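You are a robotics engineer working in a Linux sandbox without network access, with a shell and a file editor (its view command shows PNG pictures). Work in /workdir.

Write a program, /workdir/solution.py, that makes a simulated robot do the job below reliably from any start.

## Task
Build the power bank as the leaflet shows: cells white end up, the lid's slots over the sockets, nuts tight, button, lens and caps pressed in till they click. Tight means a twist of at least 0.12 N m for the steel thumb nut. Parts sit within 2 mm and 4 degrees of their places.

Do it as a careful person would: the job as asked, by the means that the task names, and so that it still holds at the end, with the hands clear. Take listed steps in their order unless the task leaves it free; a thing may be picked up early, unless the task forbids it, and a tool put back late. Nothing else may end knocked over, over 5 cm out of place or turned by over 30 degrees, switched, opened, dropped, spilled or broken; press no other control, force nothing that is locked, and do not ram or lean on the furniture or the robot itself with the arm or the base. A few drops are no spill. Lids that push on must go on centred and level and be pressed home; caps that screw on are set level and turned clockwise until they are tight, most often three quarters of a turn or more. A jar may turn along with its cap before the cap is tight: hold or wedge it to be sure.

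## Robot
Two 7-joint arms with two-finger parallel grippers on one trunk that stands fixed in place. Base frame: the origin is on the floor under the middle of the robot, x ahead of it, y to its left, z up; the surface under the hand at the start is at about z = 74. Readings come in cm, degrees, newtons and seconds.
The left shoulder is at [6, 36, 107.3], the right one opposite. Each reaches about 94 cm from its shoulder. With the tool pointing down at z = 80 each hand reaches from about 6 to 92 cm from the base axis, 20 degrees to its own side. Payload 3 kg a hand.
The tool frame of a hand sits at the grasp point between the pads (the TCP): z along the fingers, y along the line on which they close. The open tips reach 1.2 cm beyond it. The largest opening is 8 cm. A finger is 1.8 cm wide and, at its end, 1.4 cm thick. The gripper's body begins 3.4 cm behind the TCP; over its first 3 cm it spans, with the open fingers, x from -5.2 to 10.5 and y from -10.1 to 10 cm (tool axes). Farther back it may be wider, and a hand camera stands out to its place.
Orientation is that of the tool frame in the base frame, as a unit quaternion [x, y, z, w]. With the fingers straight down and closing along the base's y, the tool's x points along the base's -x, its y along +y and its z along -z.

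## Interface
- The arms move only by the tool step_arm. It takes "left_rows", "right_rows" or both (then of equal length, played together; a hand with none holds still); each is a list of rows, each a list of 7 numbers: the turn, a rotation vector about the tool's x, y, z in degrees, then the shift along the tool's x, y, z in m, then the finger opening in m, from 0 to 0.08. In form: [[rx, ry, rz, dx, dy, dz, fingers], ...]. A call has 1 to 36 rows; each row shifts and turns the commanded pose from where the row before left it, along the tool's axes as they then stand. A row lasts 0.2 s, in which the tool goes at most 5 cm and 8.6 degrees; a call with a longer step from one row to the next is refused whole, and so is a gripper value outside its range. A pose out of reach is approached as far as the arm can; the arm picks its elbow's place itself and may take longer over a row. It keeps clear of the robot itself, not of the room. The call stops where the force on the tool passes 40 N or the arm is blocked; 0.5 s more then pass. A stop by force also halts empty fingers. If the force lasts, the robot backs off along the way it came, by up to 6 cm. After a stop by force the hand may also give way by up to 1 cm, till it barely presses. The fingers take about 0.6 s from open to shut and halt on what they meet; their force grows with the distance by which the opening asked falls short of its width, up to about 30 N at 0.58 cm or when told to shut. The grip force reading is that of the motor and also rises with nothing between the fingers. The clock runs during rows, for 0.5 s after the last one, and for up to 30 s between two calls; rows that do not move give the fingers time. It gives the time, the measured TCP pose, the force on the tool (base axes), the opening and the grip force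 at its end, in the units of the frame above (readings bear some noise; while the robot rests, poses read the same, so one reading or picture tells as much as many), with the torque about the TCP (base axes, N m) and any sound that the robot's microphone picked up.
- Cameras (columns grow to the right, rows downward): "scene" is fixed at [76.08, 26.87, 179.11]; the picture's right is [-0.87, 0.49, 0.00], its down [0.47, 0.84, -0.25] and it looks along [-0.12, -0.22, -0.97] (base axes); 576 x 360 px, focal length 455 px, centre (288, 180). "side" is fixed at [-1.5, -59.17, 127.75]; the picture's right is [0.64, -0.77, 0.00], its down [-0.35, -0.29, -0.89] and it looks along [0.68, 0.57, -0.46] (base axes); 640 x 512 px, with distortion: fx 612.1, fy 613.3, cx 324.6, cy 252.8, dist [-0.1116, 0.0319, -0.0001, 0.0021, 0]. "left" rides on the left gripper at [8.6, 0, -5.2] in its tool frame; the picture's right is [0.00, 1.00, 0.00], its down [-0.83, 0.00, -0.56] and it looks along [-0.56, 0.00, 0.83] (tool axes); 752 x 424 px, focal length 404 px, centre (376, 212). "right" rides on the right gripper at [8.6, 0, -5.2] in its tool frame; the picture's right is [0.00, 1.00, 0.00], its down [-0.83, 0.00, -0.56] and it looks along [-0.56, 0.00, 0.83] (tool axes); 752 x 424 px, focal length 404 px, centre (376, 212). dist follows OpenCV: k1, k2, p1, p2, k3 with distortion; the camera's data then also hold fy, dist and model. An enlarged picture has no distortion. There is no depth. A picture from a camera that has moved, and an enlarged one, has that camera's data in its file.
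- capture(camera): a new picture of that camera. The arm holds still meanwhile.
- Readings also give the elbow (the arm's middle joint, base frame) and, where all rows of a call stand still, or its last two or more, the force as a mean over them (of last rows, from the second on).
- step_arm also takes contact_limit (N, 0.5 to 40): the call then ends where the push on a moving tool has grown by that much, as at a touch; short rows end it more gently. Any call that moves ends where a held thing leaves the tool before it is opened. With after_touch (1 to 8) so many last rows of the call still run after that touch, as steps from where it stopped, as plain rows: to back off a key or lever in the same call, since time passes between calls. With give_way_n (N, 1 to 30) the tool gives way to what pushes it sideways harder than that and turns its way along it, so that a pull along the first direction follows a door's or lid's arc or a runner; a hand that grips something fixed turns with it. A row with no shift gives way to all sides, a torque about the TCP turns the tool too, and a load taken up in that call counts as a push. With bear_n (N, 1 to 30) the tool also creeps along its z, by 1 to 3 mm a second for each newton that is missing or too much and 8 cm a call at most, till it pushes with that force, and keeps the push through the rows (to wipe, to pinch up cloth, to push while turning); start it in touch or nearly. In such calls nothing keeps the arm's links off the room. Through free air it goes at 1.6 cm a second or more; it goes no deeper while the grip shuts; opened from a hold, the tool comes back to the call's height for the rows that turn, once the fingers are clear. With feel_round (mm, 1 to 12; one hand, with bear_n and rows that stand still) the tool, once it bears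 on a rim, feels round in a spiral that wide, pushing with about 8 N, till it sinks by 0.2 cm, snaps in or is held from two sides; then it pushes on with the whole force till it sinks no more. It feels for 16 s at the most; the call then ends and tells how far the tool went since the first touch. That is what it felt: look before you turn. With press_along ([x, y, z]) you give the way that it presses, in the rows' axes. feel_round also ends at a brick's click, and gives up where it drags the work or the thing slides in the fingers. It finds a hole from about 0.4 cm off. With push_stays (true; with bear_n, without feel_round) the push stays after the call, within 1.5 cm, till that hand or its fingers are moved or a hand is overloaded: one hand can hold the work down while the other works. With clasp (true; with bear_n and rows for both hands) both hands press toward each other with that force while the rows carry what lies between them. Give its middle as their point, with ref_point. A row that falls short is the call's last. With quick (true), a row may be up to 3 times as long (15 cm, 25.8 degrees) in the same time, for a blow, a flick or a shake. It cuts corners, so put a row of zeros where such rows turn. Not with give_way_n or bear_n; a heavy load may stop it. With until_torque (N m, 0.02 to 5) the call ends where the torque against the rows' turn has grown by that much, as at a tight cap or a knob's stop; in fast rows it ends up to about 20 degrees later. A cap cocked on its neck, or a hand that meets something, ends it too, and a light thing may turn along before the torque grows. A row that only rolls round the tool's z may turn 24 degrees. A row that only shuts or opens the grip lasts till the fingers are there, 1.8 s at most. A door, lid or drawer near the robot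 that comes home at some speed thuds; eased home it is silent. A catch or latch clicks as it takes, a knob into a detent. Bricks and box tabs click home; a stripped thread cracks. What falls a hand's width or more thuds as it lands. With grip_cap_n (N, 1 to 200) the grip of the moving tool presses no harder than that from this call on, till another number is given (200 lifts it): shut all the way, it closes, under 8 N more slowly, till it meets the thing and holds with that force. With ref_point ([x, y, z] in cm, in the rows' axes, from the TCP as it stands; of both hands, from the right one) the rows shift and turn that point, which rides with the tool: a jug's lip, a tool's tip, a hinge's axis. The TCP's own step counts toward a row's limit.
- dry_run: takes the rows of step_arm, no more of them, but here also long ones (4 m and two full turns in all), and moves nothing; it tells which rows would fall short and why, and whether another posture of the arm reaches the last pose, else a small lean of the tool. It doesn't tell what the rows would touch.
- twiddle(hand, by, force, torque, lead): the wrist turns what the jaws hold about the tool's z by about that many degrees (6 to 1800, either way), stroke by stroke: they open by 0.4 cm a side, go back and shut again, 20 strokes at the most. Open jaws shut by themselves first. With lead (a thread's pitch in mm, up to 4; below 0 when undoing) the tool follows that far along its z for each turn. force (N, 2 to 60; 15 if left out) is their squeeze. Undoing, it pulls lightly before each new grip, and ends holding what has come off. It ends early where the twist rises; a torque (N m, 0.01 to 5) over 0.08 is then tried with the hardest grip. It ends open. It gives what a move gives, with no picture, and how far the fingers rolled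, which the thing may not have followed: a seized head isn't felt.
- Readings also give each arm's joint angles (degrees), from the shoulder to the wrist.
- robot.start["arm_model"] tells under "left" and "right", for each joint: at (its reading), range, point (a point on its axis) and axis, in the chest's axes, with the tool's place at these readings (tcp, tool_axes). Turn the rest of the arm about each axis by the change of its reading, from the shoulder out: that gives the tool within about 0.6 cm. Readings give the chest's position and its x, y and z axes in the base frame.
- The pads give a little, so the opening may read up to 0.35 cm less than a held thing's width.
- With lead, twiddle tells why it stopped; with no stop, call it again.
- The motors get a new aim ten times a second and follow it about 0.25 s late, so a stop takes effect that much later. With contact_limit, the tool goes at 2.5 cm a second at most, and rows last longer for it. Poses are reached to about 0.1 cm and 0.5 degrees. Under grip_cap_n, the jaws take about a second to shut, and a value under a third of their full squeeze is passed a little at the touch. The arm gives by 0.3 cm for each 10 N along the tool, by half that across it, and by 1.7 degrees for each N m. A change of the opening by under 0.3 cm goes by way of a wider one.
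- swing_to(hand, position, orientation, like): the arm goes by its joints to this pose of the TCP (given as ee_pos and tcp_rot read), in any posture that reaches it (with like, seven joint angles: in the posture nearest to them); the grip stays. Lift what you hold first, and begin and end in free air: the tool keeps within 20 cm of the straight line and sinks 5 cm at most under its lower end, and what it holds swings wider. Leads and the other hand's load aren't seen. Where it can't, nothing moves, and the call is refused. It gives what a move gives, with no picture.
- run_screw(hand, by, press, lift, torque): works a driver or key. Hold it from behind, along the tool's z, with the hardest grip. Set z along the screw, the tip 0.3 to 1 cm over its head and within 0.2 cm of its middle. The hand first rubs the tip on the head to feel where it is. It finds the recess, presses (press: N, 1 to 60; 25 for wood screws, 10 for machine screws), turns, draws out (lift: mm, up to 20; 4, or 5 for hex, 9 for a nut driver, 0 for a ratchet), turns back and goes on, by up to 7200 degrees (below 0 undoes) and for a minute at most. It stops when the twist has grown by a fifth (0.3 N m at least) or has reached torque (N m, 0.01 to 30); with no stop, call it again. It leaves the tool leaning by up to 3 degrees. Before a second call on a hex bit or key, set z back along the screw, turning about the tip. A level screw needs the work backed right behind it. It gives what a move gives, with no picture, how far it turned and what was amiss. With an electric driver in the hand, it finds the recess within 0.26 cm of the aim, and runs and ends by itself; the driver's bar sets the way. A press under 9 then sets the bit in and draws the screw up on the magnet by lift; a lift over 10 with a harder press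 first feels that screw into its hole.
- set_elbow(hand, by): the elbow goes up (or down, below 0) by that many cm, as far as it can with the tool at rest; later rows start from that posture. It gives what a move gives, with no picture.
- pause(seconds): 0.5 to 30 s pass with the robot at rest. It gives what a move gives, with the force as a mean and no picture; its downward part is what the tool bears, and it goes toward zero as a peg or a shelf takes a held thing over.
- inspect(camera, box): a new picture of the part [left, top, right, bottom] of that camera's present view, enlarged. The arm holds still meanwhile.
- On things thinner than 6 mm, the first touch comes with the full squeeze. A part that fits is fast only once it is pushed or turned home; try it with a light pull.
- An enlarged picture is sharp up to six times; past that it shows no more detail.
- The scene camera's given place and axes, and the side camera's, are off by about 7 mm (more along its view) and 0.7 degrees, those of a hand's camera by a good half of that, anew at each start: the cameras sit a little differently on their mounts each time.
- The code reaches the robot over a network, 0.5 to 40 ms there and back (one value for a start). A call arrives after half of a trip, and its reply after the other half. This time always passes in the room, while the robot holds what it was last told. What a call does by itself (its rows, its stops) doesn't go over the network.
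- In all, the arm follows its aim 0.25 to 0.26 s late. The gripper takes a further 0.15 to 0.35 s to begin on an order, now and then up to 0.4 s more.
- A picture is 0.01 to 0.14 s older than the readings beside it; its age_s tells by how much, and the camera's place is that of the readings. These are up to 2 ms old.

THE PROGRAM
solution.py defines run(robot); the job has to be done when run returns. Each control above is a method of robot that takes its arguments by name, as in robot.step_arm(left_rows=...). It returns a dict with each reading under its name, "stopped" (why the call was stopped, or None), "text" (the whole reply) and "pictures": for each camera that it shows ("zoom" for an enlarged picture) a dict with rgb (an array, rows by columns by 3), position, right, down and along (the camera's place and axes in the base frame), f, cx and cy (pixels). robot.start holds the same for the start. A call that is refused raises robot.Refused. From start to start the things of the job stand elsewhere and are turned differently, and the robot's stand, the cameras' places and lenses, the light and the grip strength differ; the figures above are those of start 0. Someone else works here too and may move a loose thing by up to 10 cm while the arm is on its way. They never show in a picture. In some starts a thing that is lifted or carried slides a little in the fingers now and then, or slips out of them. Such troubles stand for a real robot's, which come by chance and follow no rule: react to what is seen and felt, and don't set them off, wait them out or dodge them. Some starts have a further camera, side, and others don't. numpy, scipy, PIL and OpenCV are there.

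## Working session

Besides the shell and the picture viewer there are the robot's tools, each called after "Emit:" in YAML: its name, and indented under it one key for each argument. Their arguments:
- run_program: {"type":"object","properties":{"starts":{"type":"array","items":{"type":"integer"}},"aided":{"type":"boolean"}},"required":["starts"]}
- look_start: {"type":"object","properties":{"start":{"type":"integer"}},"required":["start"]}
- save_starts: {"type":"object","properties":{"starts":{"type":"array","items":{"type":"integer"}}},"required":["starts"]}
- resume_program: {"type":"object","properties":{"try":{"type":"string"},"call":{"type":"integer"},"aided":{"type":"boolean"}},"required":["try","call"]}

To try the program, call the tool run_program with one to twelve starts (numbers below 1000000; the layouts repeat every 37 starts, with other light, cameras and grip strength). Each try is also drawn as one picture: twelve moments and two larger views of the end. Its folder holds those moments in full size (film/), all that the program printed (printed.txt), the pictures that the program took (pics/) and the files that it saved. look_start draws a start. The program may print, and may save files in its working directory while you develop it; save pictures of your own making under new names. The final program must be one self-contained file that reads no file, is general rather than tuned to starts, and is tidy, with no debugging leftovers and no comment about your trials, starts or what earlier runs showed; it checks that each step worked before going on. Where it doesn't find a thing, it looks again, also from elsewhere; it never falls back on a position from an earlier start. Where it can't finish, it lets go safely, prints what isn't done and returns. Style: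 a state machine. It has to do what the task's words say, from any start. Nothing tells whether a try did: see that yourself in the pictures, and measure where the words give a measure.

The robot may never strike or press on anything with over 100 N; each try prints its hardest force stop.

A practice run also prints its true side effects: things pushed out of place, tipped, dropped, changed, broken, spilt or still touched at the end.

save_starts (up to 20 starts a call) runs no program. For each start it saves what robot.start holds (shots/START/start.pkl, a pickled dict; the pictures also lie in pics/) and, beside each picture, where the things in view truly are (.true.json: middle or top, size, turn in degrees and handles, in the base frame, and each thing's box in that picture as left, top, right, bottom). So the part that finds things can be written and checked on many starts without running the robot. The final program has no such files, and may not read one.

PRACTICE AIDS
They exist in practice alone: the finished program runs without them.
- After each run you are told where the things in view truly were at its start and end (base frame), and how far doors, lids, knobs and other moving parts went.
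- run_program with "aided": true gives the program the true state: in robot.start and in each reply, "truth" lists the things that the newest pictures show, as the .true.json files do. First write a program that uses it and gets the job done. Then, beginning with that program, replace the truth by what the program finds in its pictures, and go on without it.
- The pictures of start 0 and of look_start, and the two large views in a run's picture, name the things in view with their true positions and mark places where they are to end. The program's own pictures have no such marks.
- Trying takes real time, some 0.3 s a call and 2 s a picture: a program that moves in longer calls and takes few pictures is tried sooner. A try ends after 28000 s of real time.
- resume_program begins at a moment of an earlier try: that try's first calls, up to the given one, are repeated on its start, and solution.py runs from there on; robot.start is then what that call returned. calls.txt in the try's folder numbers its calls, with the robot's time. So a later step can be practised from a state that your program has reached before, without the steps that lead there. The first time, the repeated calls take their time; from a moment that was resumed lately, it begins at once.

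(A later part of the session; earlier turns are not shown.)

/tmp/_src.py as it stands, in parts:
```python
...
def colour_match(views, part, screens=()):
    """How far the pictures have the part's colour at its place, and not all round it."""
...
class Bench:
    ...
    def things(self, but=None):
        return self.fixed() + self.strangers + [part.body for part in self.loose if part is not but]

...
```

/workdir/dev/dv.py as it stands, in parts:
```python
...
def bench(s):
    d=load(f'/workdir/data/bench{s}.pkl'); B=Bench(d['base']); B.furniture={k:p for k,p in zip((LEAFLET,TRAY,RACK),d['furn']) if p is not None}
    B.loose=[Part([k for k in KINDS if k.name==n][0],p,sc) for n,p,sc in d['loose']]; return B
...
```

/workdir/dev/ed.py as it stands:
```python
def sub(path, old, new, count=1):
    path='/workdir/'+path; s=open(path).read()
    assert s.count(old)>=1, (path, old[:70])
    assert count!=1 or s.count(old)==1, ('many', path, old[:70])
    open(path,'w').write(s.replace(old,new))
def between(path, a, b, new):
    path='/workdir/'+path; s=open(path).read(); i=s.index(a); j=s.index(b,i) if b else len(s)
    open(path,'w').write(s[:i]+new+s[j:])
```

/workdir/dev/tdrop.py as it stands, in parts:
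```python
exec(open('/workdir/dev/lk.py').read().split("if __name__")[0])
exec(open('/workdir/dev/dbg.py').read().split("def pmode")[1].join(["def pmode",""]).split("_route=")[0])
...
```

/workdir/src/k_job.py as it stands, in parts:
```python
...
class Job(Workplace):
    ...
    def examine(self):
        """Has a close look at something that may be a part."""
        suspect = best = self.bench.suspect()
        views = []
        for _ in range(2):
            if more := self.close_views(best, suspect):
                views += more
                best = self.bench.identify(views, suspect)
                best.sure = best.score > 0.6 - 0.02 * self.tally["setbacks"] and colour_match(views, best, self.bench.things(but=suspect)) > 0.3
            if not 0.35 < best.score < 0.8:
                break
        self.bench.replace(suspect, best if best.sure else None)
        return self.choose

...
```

```bash
cd /workdir; grep -H "identify" runs/0[3-5]*/log.txt 2>/dev/null | grep -E " [01]\.[5-9][0-9] col 0\.[0123]" | sed 's#runs/##; s#/log.txt: *identify##' | cut -c1-170 | head -70; echo; P='identify|route|!!' W=170 dev/ev 053_start338 | grep -A3 -B1 "col 0.2"
```

```text
044_start301 2 views nut@[ 79.5 -36.4  76. ] s0.61 -> nut+z@[ 79.5 -36.4  76. ] 0.98 col 0.37
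049_start307 2 views nut@[67.9 -5.8 75.1] s0.35 -> lens+y~34@[68.1 -5.5 75. ] 0.56 col 0.01
049_start307 4 views nut@[67.9 -5.8 75.1] s0.35 -> nut+y~34@[67.9 -5.5 74.8] 0.53 col 0.36
052_start327 2 views nut@[ 73.1 -29.6  76. ] s0.82 -> nut+z@[ 73.1 -29.6  76. ] 0.74 col 0.22
052_start327 4 views nut@[ 73.1 -29.6  76. ] s0.82 -> nut+z@[ 73.1 -29.6  76. ] 0.73 col 0.21
052_start334 2 views cell@[67.4 -6.  78.3] s0.40 -> cell+z@[67.4 -6.  78.3] 0.90 col 0.19
052_start334 2 views cell@[69.7 -6.3 84.6] s0.00 -> cell-z~17@[67.9 -6.9 84. ] 0.54 col 0.07
052_start334 2 views cell@[68.9 -1.6 82.7] s0.00 -> cell-z~26@[68.7 -2.6 80.5] 0.59 col 0.09
052_start334 2 views cell@[67.3 -6.  78.3] s0.42 -> cell+z@[67.4 -6.  78.3] 0.93 col 0.19
052_start334 2 views cell@[70.6 -3.8 84.8] s0.42 -> cell+z~32@[70.9 -3.  82.5] 0.56 col 0.21
052_start334 4 views cell@[67.6 -7.4 84.6] s0.00 -> cell-z@[66.6 -6.1 82.2] 0.57 col 0.39
052_start334 4 views charging board@[69.1 -5.  78.1] s0.36 -> charging board+z~19@[69.2 -5.  78.8] 0.66 col 0.22
053_start336 4 views charging board@[69.  -5.  78.1] s0.51 -> charging board+z~33@[69.1 -4.9 79. ] 0.77 col 0.16
053_start336 2 views charging board@[69.  -5.1 78.1] s0.43 -> charging board+z~39@[69.3 -4.8 79.4] 0.66 col 0.20
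053_start336 4 views charging board@[69.  -5.1 78.1] s0.43 -> charging board+z~33@[69.1 -4.8 79. ] 0.80 col 0.17
053_start336 4 views charging board@[69.  -5.  78.1] s0.49 -> charging board+z~33@[69.1 -4.9 79. ] 0.83 col 0.31
053_start337 2 views charging board@[69.   4.9 78.1] s0.51 -> charging board+z~25@[68.8  4.7 78.9] 0.86 col 0.22
053_start337 4 views charging board@[68.3  4.6 79.6] s0.32 -> charging board+z~25@[68.8  4.7 78.9] 0.66 col 0.20
053_start337 2 views charging board@[68.   5.6 84.5] s0.02 -> charging board-z@[68.8  5.7 83.6] 0.53 col 0.04
053_start337 2 views charging board@[69.   5.  78.1] s0.43 -> charging board+z~25@[68.8  4.6 79. ] 0.81 col 0.17
053_start338 2 views nut@[ 79.5 -36.4  76. ] s0.72 -> nut+z@[ 79.5 -36.4  76. ] 0.98 col 0.22
053_start338 2 views sleeve@[ 38.4 -12.2  77. ] s0.50 -> sleeve+y@[ 38.4 -12.1  76.9] 0.79 col 0.24
053_start338 4 views sleeve@[ 38.4 -12.2  77. ] s0.50 -> sleeve+y@[ 38.4 -12.1  76.9] 0.84 col 0.30
053_start342 2 views cell@[70.6 -1.1 78.2] s0.38 -> cell+z@[70.7 -1.1 78.2] 0.96 col 0.35

 identify 2 views contact bar@[59.1 -21.4 74.4] s0.92 -> contact bar+z@[59.1 -21.4 74.4] 0.98 col 0.94
 identify 2 views nut@[79.5 -36.4 76. ] s0.72 -> nut+z@[79.5 -36.4 76. ] 0.98 col 0.22
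 identify 2 views nut@[77.4 -11.3 82.2] s0.47 -> nut+z~6@[77.3 -13.2 80.9] 0.71 col 0.41
 identify 4 views nut@[77.4 -11.3 82.2] s0.47 -> nut-z~18@[77.3 -13.2 81.2] 0.56 col 0.71
 identify 2 views nut@[75.4 -6.2 75.3] s0.34 -> nut-x~18@[74.7 -5.1 75.3] 0.50 col 0.91
--
 identify 2 views nut@[40.2 55.3 74.9] s0.31 -> nut-x~11@[40.5 56.1 76.5] 0.41 col 0.37
 identify 4 views nut@[40.2 55.3 74.9] s0.31 -> nut+y~34@[39.3 56.1 74.9] 0.23 col 0.21
 identify 2 views nut@[40.1 57.1 74.9] s0.29 -> nut-x~17@[40.6 55.8 76.5] 0.47 col 0.65
 identify 4 views nut@[40.1 57.1 74.9] s0.29 -> lens-x~24@[39.2 56. 75.4] 0.35 col 0.74
 identify 2 views nut@[39.9 59.7 74.9] s0.28 -> lens+y@[39.7 58.8 74.8] 0.31 col 0.87
--
 identify 2 views button@[71.6 -5.1 74.6] s0.58 -> button-z@[71.6 -5. 74.7] 0.98 col 0.89
 identify 2 views sleeve@[38.4 -12.2 77. ] s0.50 -> sleeve+y@[38.4 -12.1 76.9] 0.79 col 0.24
 identify 4 views sleeve@[38.4 -12.2 77. ] s0.50 -> sleeve+y@[38.4 -12.1 76.9] 0.84 col 0.30
 route ('sleeve', '+y', ([38.36, -12.1 , 76.95])) pickRt50y141o1.60^0.00c5.0 > put_downRt40y75o1.60^0.00c4.3 > pickRt0y165o7.37^0.00c0.4 > carryRt0y90o6.87^0.00c1.5
 route ('sleeve', '+z', ([52. , -4. , 77.86])) put_downRt40y75o1.60^0.00c4.3 > pickRt0y165o7.37^0.00c0.4 > carryRt0y90o6.87^0.00c1.5
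--
 identify 4 views nut@[39.4 59.4 74.9] s0.23 -> lens+z@[39.8 60.1 74.7] 0.15 col 0.81
 identify 2 views nut@[47.1 55. 74.8] s0.21 -> nut-x~34@[47.7 56. 76.8] 0.40 col 0.28
 identify 4 views nut@[47.1 55. 74.8] s0.21 -> lens+y@[46.8 54.4 74.8] 0.12 col 0.97
 identify 2 views nut@[41.4 55.3 74.9] s0.21 -> nut-x~28@[42.4 56. 74.9] 0.44 col 0.30
 identify 4 views nut@[41.4 55.3 74.9] s0.21 -> nut-x~12@[40.8 54.5 74.8] 0.30 col 0.62
--
 identify 4 views nut@[40. 55.2 74.9] s0.40 -> nut-x~13@[40.6 54.5 74.8] 0.28 col 0.65
 identify 2 views nut@[55.2 55.3 74.6] s0.38 -> nut+y~34@[55.9 56.1 74.8] 0.30 col 0.24
 identify 2 views nut@[75.4 -13.9 74.8] s0.35 -> lens+z~44@[73.5 -12.5 75.3] 0.48 col 0.95
 identify 4 views nut@[75.4 -13.9 74.8] s0.35 -> nut+y@[75.2 -14. 75.4] 0.36 col 0.53
 identify 2 views nut@[38.7 55.3 74.7] s0.32 -> lens-x~18@[39.3 56.2 76.2] 0.40 col 0.86
 identify 4 views nut@[38.7 55.3 74.7] s0.32 -> nut+y~34@[37.8 56.2 74.8] 0.31 col 0.24
 identify 2 views nut@[42.7 54.9 74.8] s0.30 -> nut-x~33@[43.6 55.9 76.6] 0.41 col 0.21
 identify 4 views nut@[42.7 54.9 74.8] s0.30 -> lens-x~16@[43.3 55.9 75.6] 0.29 col 0.57
 identify 2 views nut@[70.4 7.5 76.8] s0.29 -> lens+y~34@[70.6 7.9 76.7] 0.22 col 0.46
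 identify 2 views nut@[45.3 54.9 74.8] s0.29 -> nut+y@[44.5 54.6 74.9] 0.36 col 0.33
 identify 4 views nut@[45.3 54.9 74.8] s0.29 -> nut+y@[44.4 54.6 74.9] 0.26 col 0.29
 identify 2 views lens@[69.4 -37.3 75.5] s0.25 -> lens+y@[69.3 -37.5 76.1] 0.20 col 0.01
 identify 2 views nut@[41.2 54.7 74.6] s0.02 -> nut+y~34@[39.7 56.1 74.8] 0.29 col 0.22
!! SETBACK no nut is to be seen
 identify 2 views cap@[65.1 -52.2 74.7] s0.95 -> cap+z@[64.9 -52.2 74.7] 0.95 col 0.98
 identify 2 views nut@[37.6 66.1 74.9] s0.41 -> lens+y@[38.2 66.9 74.8] 0.26 col 0.90
--
 identify 2 views nut@[41.5 55.4 74.9] s0.20 -> lens-x~29@[39.7 56.6 77.2] 0.42 col 0.44
 identify 4 views nut@[41.5 55.4 74.9] s0.20 -> nut+y~34@[42.2 56.2 74.8] 0.27 col 0.24
 identify 2 views nut@[67.9 14.1 74.8] s0.01 -> lens-x~24@[68.2 15.6 74.9] 0.62 col 0.77
 identify 4 views nut@[67.9 14.1 74.8] s0.01 -> lens-z@[68.6 13. 74.7] 0.17 col 0.77
 identify 2 views nut@[67.9 17. 74.6] s0.01 -> nut-x~25@[68.2 17.2 75.1] 0.71 col 0.73
--
 identify 4 views nut@[41.4 57.5 74.9] s0.39 -> lens+y@[41.7 58.3 74.8] 0.23 col 0.41
 identify 2 views nut@[40.2 55.3 74.9] s0.31 -> nut+y~34@[39.3 56.2 74.8] 0.34 col 0.20
 identify 2 views nut@[39.9 59.8 74.9] s0.29 -> nut+y@[40.4 59.3 74.9] 0.42 col 0.71
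 identify 4 views nut@[39.9 59.8 74.9] s0.29 -> nut-x~38@[42. 59.1 75.8] 0.39 col 0.86
 identify 2 views nut@[37.8 65.8 74.9] s0.25 -> lens+y@[38. 65.2 74.8] 0.29 col 0.94
--
 identify 2 views nut@[39.6 65.2 74.9] s0.24 -> lens+y@[39.4 66.1 74.8] 0.31 col 0.92
 identify 2 views nut@[39.3 55.4 74.9] s0.23 -> nut+y~34@[38.8 56.3 74.9] 0.32 col 0.29
 identify 2 views nut@[37.9 64.9 74.9] s0.22 -> lens+y@[37.9 65.8 74.8] 0.26 col 0.96
 identify 2 views nut@[38.4 61.5 74.9] s0.22 -> nut+y~34@[38.9 62.1 74.8] 0.35 col 0.30
 identify 2 views nut@[40.1 64.1 74.6] s0.02 -> nut+y~34@[39.1 64.2 74.9] 0.34 col 0.62
 identify 2 views nut@[40.1 66.3 74.6] s0.02 -> lens+y@[40.4 67.8 74.8] 0.31 col 0.77
 identify 2 views nut@[41.4 55.3 74.6] s0.02 -> nut+y~34@[39.9 56.3 74.8] 0.33 col 0.22
!! SETBACK no nut is to be seen
 identify 2 views nut@[75.4 -8.1 74.9] s0.34 -> nut-x~45@[73.9 -9.1 75.6] 0.54 col 0.63
 identify 4 views nut@[75.4 -8.1 74.9] s0.34 -> nut+y~34@[75.4 -7.9 74.9] 0.00 col 0.66
--
 identify 4 views lens@[69.4 -37.3 75.5] s0.25 -> lens+z@[69.4 -37.3 74.6] 0.27 col 0.02
 identify 2 views nut@[90.1 -42.7 74.9] s0.23 -> nut+y~5@[90.1 -42.6 74.8] 0.37 col 0.28
 identify 4 views nut@[90.1 -42.7 74.9] s0.23 -> nut+y@[90. -42. 74.9] 0.22 col 0.30
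 identify 2 views nut@[67.9 16.8 74.6] s0.01 -> lens-x~26@[68.3 17.5 74.8] 0.47 col 0.74
 identify 4 views nut@[67.9 16.8 74.6] s0.01 -> lens-x~22@[68.2 16.3 75. ] 0.53 col 0.83
```

```bash
cd /workdir; python3 - <<'E'
import sys; sys.path.insert(0,'/workdir/dev')
from ed import *
sub('src/k_job.py','''                best.sure = best.score > 0.6 - 0.02 * self.tally["setbacks"] and colour_match(views, best, self.bench.things(but=suspect)) > 0.3
''','''                colour = colour_match(views, best, self.bench.things(but=suspect))
                best.sure = best.score > 0.6 - 0.02 * self.tally["setbacks"] and colour > (0.3 if best.score < 0.72 else 0.12)
''')
E
cat src/i_plan.py
```

```text
# ----------------------------------------------------------------------------------------------
# The leaflet's steps, and the search for the cheapest run of moves that gets a part to its place
# ----------------------------------------------------------------------------------------------

@dataclass(eq=False)
class Step:
    kind: Kind
    place: tuple        # in the base's frame
    entry: float        # how far over its place the part begins to fit closely
    drop: float         # from how far over its place it may be let go
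    stand: float        # how far over its place it may be when it meets something, and still be rightly entered


LID_SEAT = 8.87
BANK_ROOM = Shape().block(0, 0, 0, 12, 9.8, 6.2)
STEPS = [
    *(Step(CELL, (k * CELL_PITCH, y, 1.1), 1.5, 1.3, 0.5) for y in (ROW_Y, -ROW_Y) for k in (-1.5, 1.5, -0.5, 0.5)),
    Step(CHARGER, (0, 0, 1.1), 2.05, 1.45, 0.5),
    *(Step(BAR, (0, y, 7.03), 0.8, 0.85, 0.3) for y in (ROW_Y, -ROW_Y)),
    Step(SOCKET_BOARD, (0, 0, 7.89), 2.4, 1.3, 0.5),
    Step(SLEEVE, (0, 0, 1.1), 7.0, 0.1, 0.18),
    Step(LID, (0, 0, LID_SEAT), 1.45, 0.75, 0.3),
    *(Step(NUT, (x, 0, LID_SEAT + 0.72), 0.75, 0.3, 0.64) for x in (-STUD_X, STUD_X)),
    Step(BUTTON, (-1.3, 1.7, 9.13), 0.5, 0.15, 0.24),
    Step(LENS, (1.3, 1.7, 9.03), 0.6, 0.15, 0.3),
    *(Step(CAP, (x, -1.7, 9.1), 0.52, 0.15, 0.24) for x in (-1.3, 1.3)),
]
FITS = [(0.7, 0.35, 0.0), (0.45, 0.15, 0.7), (0.22, 0.08, 2.0)]     # a finger's gap, its margin, and their cost
SHUT = [(0.0, 0.12, 0.0)]
BODY_MARGINS = [(1.0, 0.0), (0.5, 1.5), (0.25, 4.0)]                # the gripper's margin, and its cost
MAX_TILT, MAX_SLOPE, MAX_LEAN = 52, 20, 10
HAND_OVER_COST, PUT_DOWN_COST, SNATCH_COST, DRAG_COST = 4.0, 3.0, 14.0, 32.0
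AWKWARD = 25.0          # the cost from which it may pay to move a neighbour away first
MEETING_POINT = np.array([52.0, -2.0, TABLE + 14])


@dataclass(eq=False)
class Held:
    hand: Hand
    kind: Kind
    hold: Hold

    @property
    def part(self):
        return Part(self.kind, self.hand.pose @ inverse(self.hold.grip))


@dataclass(eq=False)
class Move:
    name: str
    cost: float
    hand: Hand
    tool: np.ndarray        # the hand's pose at the moment that matters
    opening: float
    part: Part              # and the part's
    result: object          # a Held, a loose Part, or None where the plan ends
    rise: float = 0.0       # how far over that pose the fingers have to stay
    slide: np.ndarray = None    # the level stretch that the hand makes at the end of its way down
    hold: Hold = None       # the one that it was planned with


def hover_over(tool):
    """The pose over this one at which the fingers are above every loose thing."""
    return raised(tool, max(4.0, TABLE + 10.2 - tool[2, 3]))


def leaned_out(hand, tool, most=MAX_LEAN):
    """The pose turned a little about the fingertips so that the arm reaches it more easily."""
    tips = apply(tool, (0, 0, FINGER_TIP))
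    angle = min(2.7 * (hand.stretch(tool) - MAX_STRETCH + 1.2), most)
    return shift(*tips) @ leaning(tipped(hand.heading(tips), angle)) @ shift(*-tips) @ tool


class Site:
    """The surroundings of a point on the table."""

    def __init__(self, things, centre, radius=12):
        self.things = things
        self.fine, self.coarse = Relief(things, centre, radius, 0.05), Relief(things, centre, radius + 28, 0.25)

    def stance(self, hand, tool, width, drop=0.0, fits=FITS):
        """The best (cost, opening, rise) with which a hand fits at a pose, or at most `drop` over it. None if it can't."""
        fingers = []
        for gap, margin, cost in fits:
            opening = min(width + 2 * gap, MAX_OPENING)
            rise = max(self.fine.intrusion(apply(tool, finger_points(width, opening)), margin) + 0.1, 0.0)
            fingers += [(cost, opening, rise)] * int(rise <= drop)
            if not rise:
                break
        body = body_points(hand, tool) if fingers else None
        for margin, extra in BODY_MARGINS if fingers else []:
            if (least := self.coarse.intrusion(body, margin) + 0.15) <= drop:
                return min((cost + extra + 2.5 * max(rise, least), opening, max(rise, least)) for cost, opening, rise in fingers)
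        return None


def cheapest(moves):
    return min(filter(None, moves), key=lambda move: move.cost, default=None)


class Planner:
    """Plans for parts of one kind: to a step's place or, with no step, out of the way to a bare patch of the table."""

    def __init__(self, rig, things, kind, step=None, place=None):
        self.rig, self.things, self.kind, self.step, self.place = rig, things, kind, step, place
        self.site, self.seat = cache(self.site), cache(self.seat)

    def site(self, part, radius=12):
        """The surroundings of a loose part, or with None those of the step's place."""
        if part is None:
            return Site(self.things, self.place[:3, 3])
        return Site([thing for thing in self.things if thing[1] is not part.pose], part.middle, radius)

    def strain(self, hand, tool, max_slope=MAX_SLOPE):
        """How awkward a pose near the table is for a hand, or None if it won't do."""
        tilt, slope = angle_between(tool[:3, 2], -EZ), abs(90 - angle_between(tool[:3, 1], EZ))
        if tilt > MAX_TILT or slope > max_slope or not hand.reaches(tool):
            return None
        return tilt / 30 + slope / 10 + 0.25 * max(0.0, hand.stretch(tool) - 66) + abs(hand.roll(tool)) / 200

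    def at(self, name, site, hand, hold, part, pose, result, drop=0.0):
        """The move in which a hand has this hold on a part at a pose, or None."""
        tool = pose @ hold.grip
        if tool[2, 2] > -0.5:
            return None
        if name == "pick" and hand.stretch(tool) > MAX_STRETCH - 1.2:
            tool = leaned_out(hand, tool)
        strain = self.strain(hand, tool, MAX_SLOPE * (1 + hold.rough))
        if strain is None or not (stance := site.stance(hand, tool, hold.width, drop)):
            return None
        cost, opening, rise = stance
        cost += 3 * hold.width * abs(tool[2, 1]) * (name == "pick" and abs(pose[2, 2]) > 0.999)     # the pads would meet it askew
        if name == "pick" and rise:
            tool, rise = raised(tool, rise), 0.0
            result = Held(hand, self.kind, replace(hold, grip=inverse(pose) @ tool))
        slide = np.zeros(3)
        if name == "pick" and self.kind is SLEEVE and hold.width < 1 and abs(pose[2, 2]) < 0.9:     # a finger goes into the lying tube
            slide = 2.4 * unit((part.middle - tool[:3, 3]) @ pose[:3, 2] * pose[:3, 2] * [1, 1, 0])
            if not (hand.reaches(mouth := shift(*-slide) @ tool) and site.stance(hand, mouth, hold.width)):
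                return None
        return Move(name, strain + cost, hand, tool, opening, part or Part(self.kind, pose), result, rise, slide, hold)

    def pick(self, part, hand, hold):
        site, held, best = self.site(part), Held(hand, self.kind, hold), None
        sunk = float(np.clip(site.fine.intrusion(part.skin, 0), 0, 0.12))       # it may have been seen a little too low
        drop = 0.3 if abs(part.pose[2, 2]) < 0.9 else sunk
        moves = filter(None, (self.at("pick", site, hand, hold, part, part.pose @ t, held, drop) for t in self.kind.turns))
        for move in sorted(moves, key=lambda move: move.cost):
            if best is None or move.cost + hold.cost < best.cost:
                move.cost += hold.cost + 3 * part.hidden((hover_over(move.tool) @ hand.mount)[:3, 3], site.things)
                best = cheapest([best, move])
        return best

    def easy_to_pick(self, part, limit):
        return any((move := self.pick(part, hand, hold)) and move.cost < limit
                   for hold in sorted(self.kind.holds, key=lambda hold: hold.cost) if hold.cost < limit
                   for hand in self.rig.hands)

    def seat(self, hand, hold, target=None):
        if not self.step or not hold.seats:
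            return None
        poses = [self.place @ t for t in self.kind.turns] if target is None else [target.pose]
        drop = self.step.drop + (0 if hold in self.kind.holds else 0.25)     # a hold as it turned out gets some leeway
        return cheapest(self.at("carry", self.site(None), hand, hold, None, pose, None, drop) for pose in poses)

    @cached_property
    def relief(self):
        return table_relief(self.things)

    @cached_property
    def free_site(self):
        """The middle of the widest bare patch of table that both hands reach, and its surroundings."""
        relief, spots = self.relief, np.array(list(itertools.product(range(40, 66), range(-26, 22))), float)
        column, row = np.round((spots - relief.corner) / relief.pitch).astype(int).T
        low, tall = (cv2.distanceTransform(np.uint8(relief.widened[0] < height), cv2.DIST_L2, 5)[row, column] * relief.pitch
                     for height in (0.1, 3.5))
        room = 2 * np.minimum(low, 4.5 + self.kind.size / 2) + np.minimum(tall, 14)
        spot = spots[np.argmax(room - 0.1 * np.linalg.norm(spots - (52, -4), axis=1))]
        return spot, Site(self.things, spot)

    def put_down(self, held, rest):
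        spot, site = self.free_site
        steady, rough = any(rest is park for park in self.kind.parks), held.hold.rough
        parts = [Part(self.kind, self.kind.resting(rest, *spot, TABLE, yaw), 1.0, sure=steady, leeway=0.25 * self.kind.size * rough)
                 for yaw in range(0, 360, 15)]
        move = cheapest(self.at("put_down", site, held.hand, held.hold, part, part.pose, part if self.step and not rough else None,
                                0.6 if rough else 0.15) for part in parts if site.fine.intrusion(part.skin, 1.0) < 0.05)
        if move:
            move.cost += PUT_DOWN_COST + 2 * (not steady)
        return move

    def hand_over(self, held, hold):
        giver, taker = held.hand, self.rig.other(held.hand)
        own, other = ((round(h.width, 2), min(h.width + 1.2, MAX_OPENING)) for h in (held.hold, hold))
        grips = [grip for t in self.kind.turns if (grip := t @ hold.grip)[:3, 2] @ held.hold.grip[:3, 2] < 0.05]
        grips.sort(key=lambda grip: 2 * grip[:3, 2] @ held.hold.grip[:3, 2] - grip[:3, 0] @ held.hold.grip[:3, 0])
        for grip in grips[:5:2] if len(grips) > 4 else grips:
            if not grippers_clash(inverse(held.hold.grip) @ grip, own, other):
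                apart = angle_between(grip[:3, 2], held.hold.grip[:3, 2])
                across = giver.side * (grip[:3, 2] - held.hold.grip[:3, 2])
                level = frame(MEETING_POINT, EY, -EX) @ inverse(frame(self.kind.middle, across, held.hold.grip[:3, 0]))
                moves = []
                for angle in range(0, 360, 15):
                    pose = shift(*MEETING_POINT) @ turn(EY, angle) @ shift(*-MEETING_POINT) @ level
                    tools = [(giver, pose @ held.hold.grip), (taker, pose @ grip)]
                    if all(tool[2, 2] < 0.15 and abs(tool[0, 2]) < 0.6 and abs(hand.roll(tool)) < 130 for hand, tool in tools):
                        rise = max(0.0, *(self.relief.shortfall(body_points(hand, tool @ shift(0, 0, -back)), LOW_HEIGHT)
                                          for hand, tool in tools for back in (0, 11)))
                        if all(hand.reaches(raised(tool, rise)) for hand, tool in tools):
                            cost = sum(abs(tool_yaw(tool)) / 150 + abs(tool[0, 2]) for _, tool in tools) + (180 - apart) / 60
                            moves.append(Move("hand_over", HAND_OVER_COST + hold.cost + cost + rise / 20, taker, raised(pose @ grip, rise),
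                                              other[1], Part(self.kind, raised(pose, rise)), Held(taker, self.kind, hold), hold=hold))
                if moves:
                    return cheapest(moves)
        return None

    def snatch(self, part, site=None, step=15, tilts=TILTS):
        """The best way to get hold of a part anyhow, square to it or not, so as to take it to the bare patch."""
        site, skin, options = site or self.site(part), part.skin, []
        closings = [turn(EZ, yaw_of(part.pose) + yaw)[:3, 1] for yaw in range(0, 180, step)]
        closings += [axis for axis in part.pose[:3, :3].T if 0.05 < abs(axis[2]) < 0.6]
        for closing, share in itertools.product(closings, (0, 0.2, -0.2) if self.kind.small else (0, 0.18, -0.18, 0.33, -0.33)):
            level = frame(part.middle, EZ - closing[2] * closing, np.cross(closing, EZ)) @ shift(share * self.kind.size)
            points = apply(inverse(level), skin)
            points = points[np.abs(points[:, 0]) < FINGER_HALF_WIDTH + 0.1]
            if not len(points) or points[:, 0].min() > -0.3 or points[:, 0].max() < 0.3:
                continue
            _, ys, zs = points[points[:, 2] > points[:, 2].max() - 2.4 + 2.5 * abs(closing[2])].T
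            faces = zs[ys < ys.min() + 0.15], zs[ys > ys.max() - 0.15]
            width, height = round(np.ptp(ys), 1), min(face.min() + 0.6 * np.ptp(face) for face in faces)
            between = inverse(part.pose) @ level @ shift(0, (ys.min() + ys.max()) / 2, height)
            skew, span = min((angle_between(way * closing, axis), span)
                             for axis, span in zip(part.pose[:3, :3].T, self.kind.extent) for way in (1, -1))
            cornered = self.kind.broad and (skew > 20 or span > max(width + 0.3, 2.5))      # such a pinch squeezes it away
            extra = SNATCH_COST + 3 * abs(share) + 0.04 * skew * (self.kind.symmetry > ROUND) + 0.3 * max(width - self.kind.breadth, 0)
            widest = 2.5 * self.kind.breadth if self.kind.small else 4.4 - 4 * abs(share) if self.kind is BAR else MAX_OPENING - 0.5
            if width < widest and not cornered:
                options += [Hold(between @ plain.grip, width, plain.cost + extra, lay=placed(part.pose, 0))
                            for plain in from_above(-0.38, width, tilts)]
        best = None
        for hold, hand in itertools.product(sorted(options, key=lambda hold: hold.cost), self.rig.hands):
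            held = Held(hand, self.kind, hold)
            if (best is None or hold.cost < best.cost) and (move := self.at("pick", site, hand, hold, part, part.pose, held, 0.36)):
                move.cost += hold.cost
                best = cheapest([best, move])
        return best

    def presses(self, site, part):
        """Poses in which a hand can rest its shut fingertips on a part, as (cost, hand, pose, lever), best first."""
        found = []
        outward = min(self.rig.hands, key=lambda hand: distance(hand.shoulder, part.middle)).heading(part.middle)
        leans = [-EZ, *(tipped(outward + heading, tilt) for tilt in (12, 24, 36, 48) for heading in range(0, 360, 45)),
                 *(tipped(outward + heading, tilt) for tilt in (30, 39, 42, 45, 51) for heading in (-10, 0, 10))]
        levers = [np.zeros(3)]
        if self.kind in (BAR, LID, CHARGER):
            spans = sorted((part.pose[:3, :3] * self.kind.extent).T, key=np.linalg.norm)
            levers = [a * spans[2] + b * spans[1] for a in (0, 0.18, -0.18, 0.37, -0.37) for b in (0, 0.3, -0.3)]
        points = [np.r_[(part.middle + lever)[:2], top_of([part.body], (part.middle + lever)[None])[0]] for lever in levers]
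        for direction, yaw in itertools.product(leans, np.arange(0, 360, 22.5)):
            tool = pointing((0, 0, 0), direction, yaw + (yaw_of(part.pose) if direction[2] == -1 else outward))
            tips = apply(tool, finger_points(0.0, 0.0))
            lowest = tips[tips[:, 2] < tips[:, 2].min() + 0.02].mean(0)
            for hand, (lever, point) in itertools.product(self.rig.hands, zip(levers, points)):
                if (strain := self.strain(hand, pose := placed(tool, point - lowest))) is not None:
                    found.append((strain + 0.3 * math.hypot(*lever) + 2 * abs(lever @ part.pose[:3, 1]) * (self.kind is BAR), hand, pose, lever))
        fitting = (press for press in sorted(found, key=lambda press: press[0]) if site.stance(*press[1:3], 0.0, fits=SHUT))
        return list(itertools.islice(fitting, 60))

    def drag(self, part):
        """Slides a flat part under the fingertips toward where it can be gripped, one or two straight legs away."""
        site, skin = self.site(part, 26), part.skin
        presses = self.presses(site, part)
        stuck = max(site.fine.intrusion(skin, 0), 0) + 0.1
        rest = max(self.kind.rests, key=lambda rest: rest[2, :3] @ part.pose[2, :3])
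        heading = yaw_of(part.pose @ inverse(rest))

        def legs(start, step, lengths):
            for way in (turn(EZ, heading + angle)[:3, 0] for angle in range(0, 360, step)):
                free = itertools.takewhile(lambda t: site.fine.intrusion(skin + start + t * way, 0) < stuck, np.arange(0.5, 20, 0.5))
                yield from (t * way for t in free if t in lengths)

        @cache
        def ending(x, y):
            end = Part(self.kind, self.kind.resting(rest, part.middle[0] + x, part.middle[1] + y, TABLE, heading))
            if site.fine.intrusion(end.skin, 0.7) > 0.05:
                return math.inf
            move = self.snatch(end, site, 45, (0, 28, -28)) if self.kind is not SLEEVE else cheapest(
                self.at("pick", site, hand, hold, end, end.pose @ t, None)
                for hand, hold, t in itertools.product(self.rig.hands, SLEEVE.holds, SLEEVE.turns))
            return move.cost if move else math.inf

        @cache
        def sliding(*slide):
            for cost, hand, tool, _ in sorted(presses, key=lambda press: press[0] - 0.2 * press[3] @ unit(slide)):
                if all(hand.reaches(pose) and site.stance(hand, pose, 0.0, fits=SHUT)
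                       for pose in (shift(*(t * np.array(slide))) @ tool for t in (1, 0.6, 0.3))):
                    return Move("drag", DRAG_COST + cost, hand, tool, 0.0, part, None, slide=np.array(slide))
            return None

        firsts = [np.zeros(3), *legs(np.zeros(3), 45, (3, 6, 9))] if presses else []
        ways = [(0.15 * (np.linalg.norm(first) + np.linalg.norm(second)) + first.any(), first if first.any() else second, first + second)
                for first in firsts for second in legs(first, 15, (3, 4.5, 6, 9, 12, 15, 18))]
        least, best = math.inf, None
        for effort, slide, whole in sorted(ways, key=lambda way: way[0]):
            if effort < least and (cost := effort + ending(*np.round(whole[:2] / 1.5) * 1.5)) < least and (move := sliding(*slide)):
                least, best = cost, move
        return best

    def outlook(self, node):
        """A lower bound of what it still costs to get a part in."""
        if node is None:
            return 0.0
        move = isinstance(node, Held) and self.seat(node.hand, node.hold)
        return min(move.cost if move else math.inf, self.least + PUT_DOWN_COST * isinstance(node, Held))

    @cached_property
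    def plainest_seat(self):
        holds = sorted(self.kind.holds, key=lambda hold: hold.cost)
        return cheapest(self.seat(hand, hold) for hold in holds for hand in self.rig.hands)

    @property
    def least(self):
        return self.plainest_seat.cost if self.plainest_seat else 0.0

    def options(self, node):
        """What may follow on a node, as (its least cost, what it leads to, the function that works it out)."""
        if isinstance(node, Part):
            for hand, hold in itertools.product(self.rig.hands, self.kind.holds):
                yield hold.cost + self.outlook(Held(hand, self.kind, hold)), (hand, hold), partial(self.pick, node, hand, hold)
            if any(pose is node.pose for _, pose in self.things):
                yield SNATCH_COST + PUT_DOWN_COST + self.least, node, partial(self.snatch, node)
                yield DRAG_COST, None, partial(self.drag, node)
        elif node.hold.rough:
            yield PUT_DOWN_COST + self.least, None, partial(self.put_down, node, node.hold.lay)
        else:
            yield 0.0, None, partial(self.seat, node.hand, node.hold)
            for k, rest in enumerate(self.kind.rests):
                yield PUT_DOWN_COST + self.least, k if self.step else None, partial(self.put_down, node, rest)
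            for hold in self.kind.holds:
                held = Held(self.rig.other(node.hand), self.kind, hold)
                yield HAND_OVER_COST + hold.cost + self.outlook(held), (held.hand, hold), partial(self.hand_over, node, hold)

    def route(self, starts):
        """The cheapest moves from one of these nodes (loose parts, or a held one) to the place, or None."""
        queue, reached, order = [], set(), itertools.count()

        def offer(node, spent, moves):
            for bound, key, work_out in self.options(node):
                heapq.heappush(queue, (spent + bound, next(order), spent, moves, key, work_out))

        for start in starts:
            offer(start, 0.0, [])
        while queue:
            _, _, spent, moves, key, work_out = heapq.heappop(queue)
            if key in reached:
                continue
            if work_out is None and key is None:
                return moves
            if work_out is None:
                reached.add(key)
                offer(moves[-1].result, spent, moves)
            elif move := work_out():
                spent += move.cost
                heapq.heappush(queue, (spent + self.outlook(move.result), next(order), spent, [*moves, move], key, None))
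        return None


def next_route(rig, bench, steps, datum, held):
    """The moves to make next: those of the first step, unless a part lies on the bank or would be hemmed in by it."""
    def planner(kind, without=None):
        things = bench.things(but=without)
        if kind is steps[0].kind:
            return Planner(rig, things, kind, steps[0], datum @ shift(*steps[0].place))
        return Planner(rig, things, kind)

    def route_for(parts):
        def cost(route):
            return sum(move.cost for move in route) if route else math.inf

        best = planner(parts[0].kind).route(parts)
        gaps = {other: min(distance(other.middle, part.middle) for part in parts)
                for other in bench.loose if other not in parts and other.kind.parks}
        for other in sorted(gaps, key=gaps.get)[:3] if cost(best) > AWKWARD else []:
            if gaps[other] < 15 and (then := cost(planner(parts[0].kind, other).route(parts))) < cost(best) - PUT_DOWN_COST:
                if cost(aside := Planner(rig, bench.things(), other.kind).route([other])) + then < cost(best):
                    return aside
        return best

    def doomed(part):
        before = list(itertools.takewhile(lambda step: step.kind is not part.kind, steps))
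        if part.doomed is None:
            later = [other.body for other in bench.loose if KINDS.index(other.kind) >= KINDS.index(part.kind)]
            bank = [(step.kind.shape, datum @ shift(*step.place)) for step in before]
            part.doomed = (distance(part.middle[:2], datum[:2, 3]) < 22 and (part.kind.small or part.kind is BAR)
                           and not Planner(rig, bench.fixed() + bank + later, part.kind).easy_to_pick(part, 4.5))
        return part.doomed and any(not step.kind.small for step in before)

    if held:
        return planner(held.kind).route([held])
    on_bank = [part for part in bench.loose if BANK_ROOM.holds_any(apply(inverse(datum), part.skin), 0)]
    rescues = (route_for([part]) for part in itertools.chain(on_bank, filter(doomed, bench.loose)))
    return next(filter(None, rescues), None) or route_for([part for part in bench.loose if part.kind is steps[0].kind])
```

```bash
cd /workdir; cat > dev/o.py <<'E'
CUT=70
E
dev/mk dev/dbg.py dev/o.py
```

```text
2882 solution.py
```

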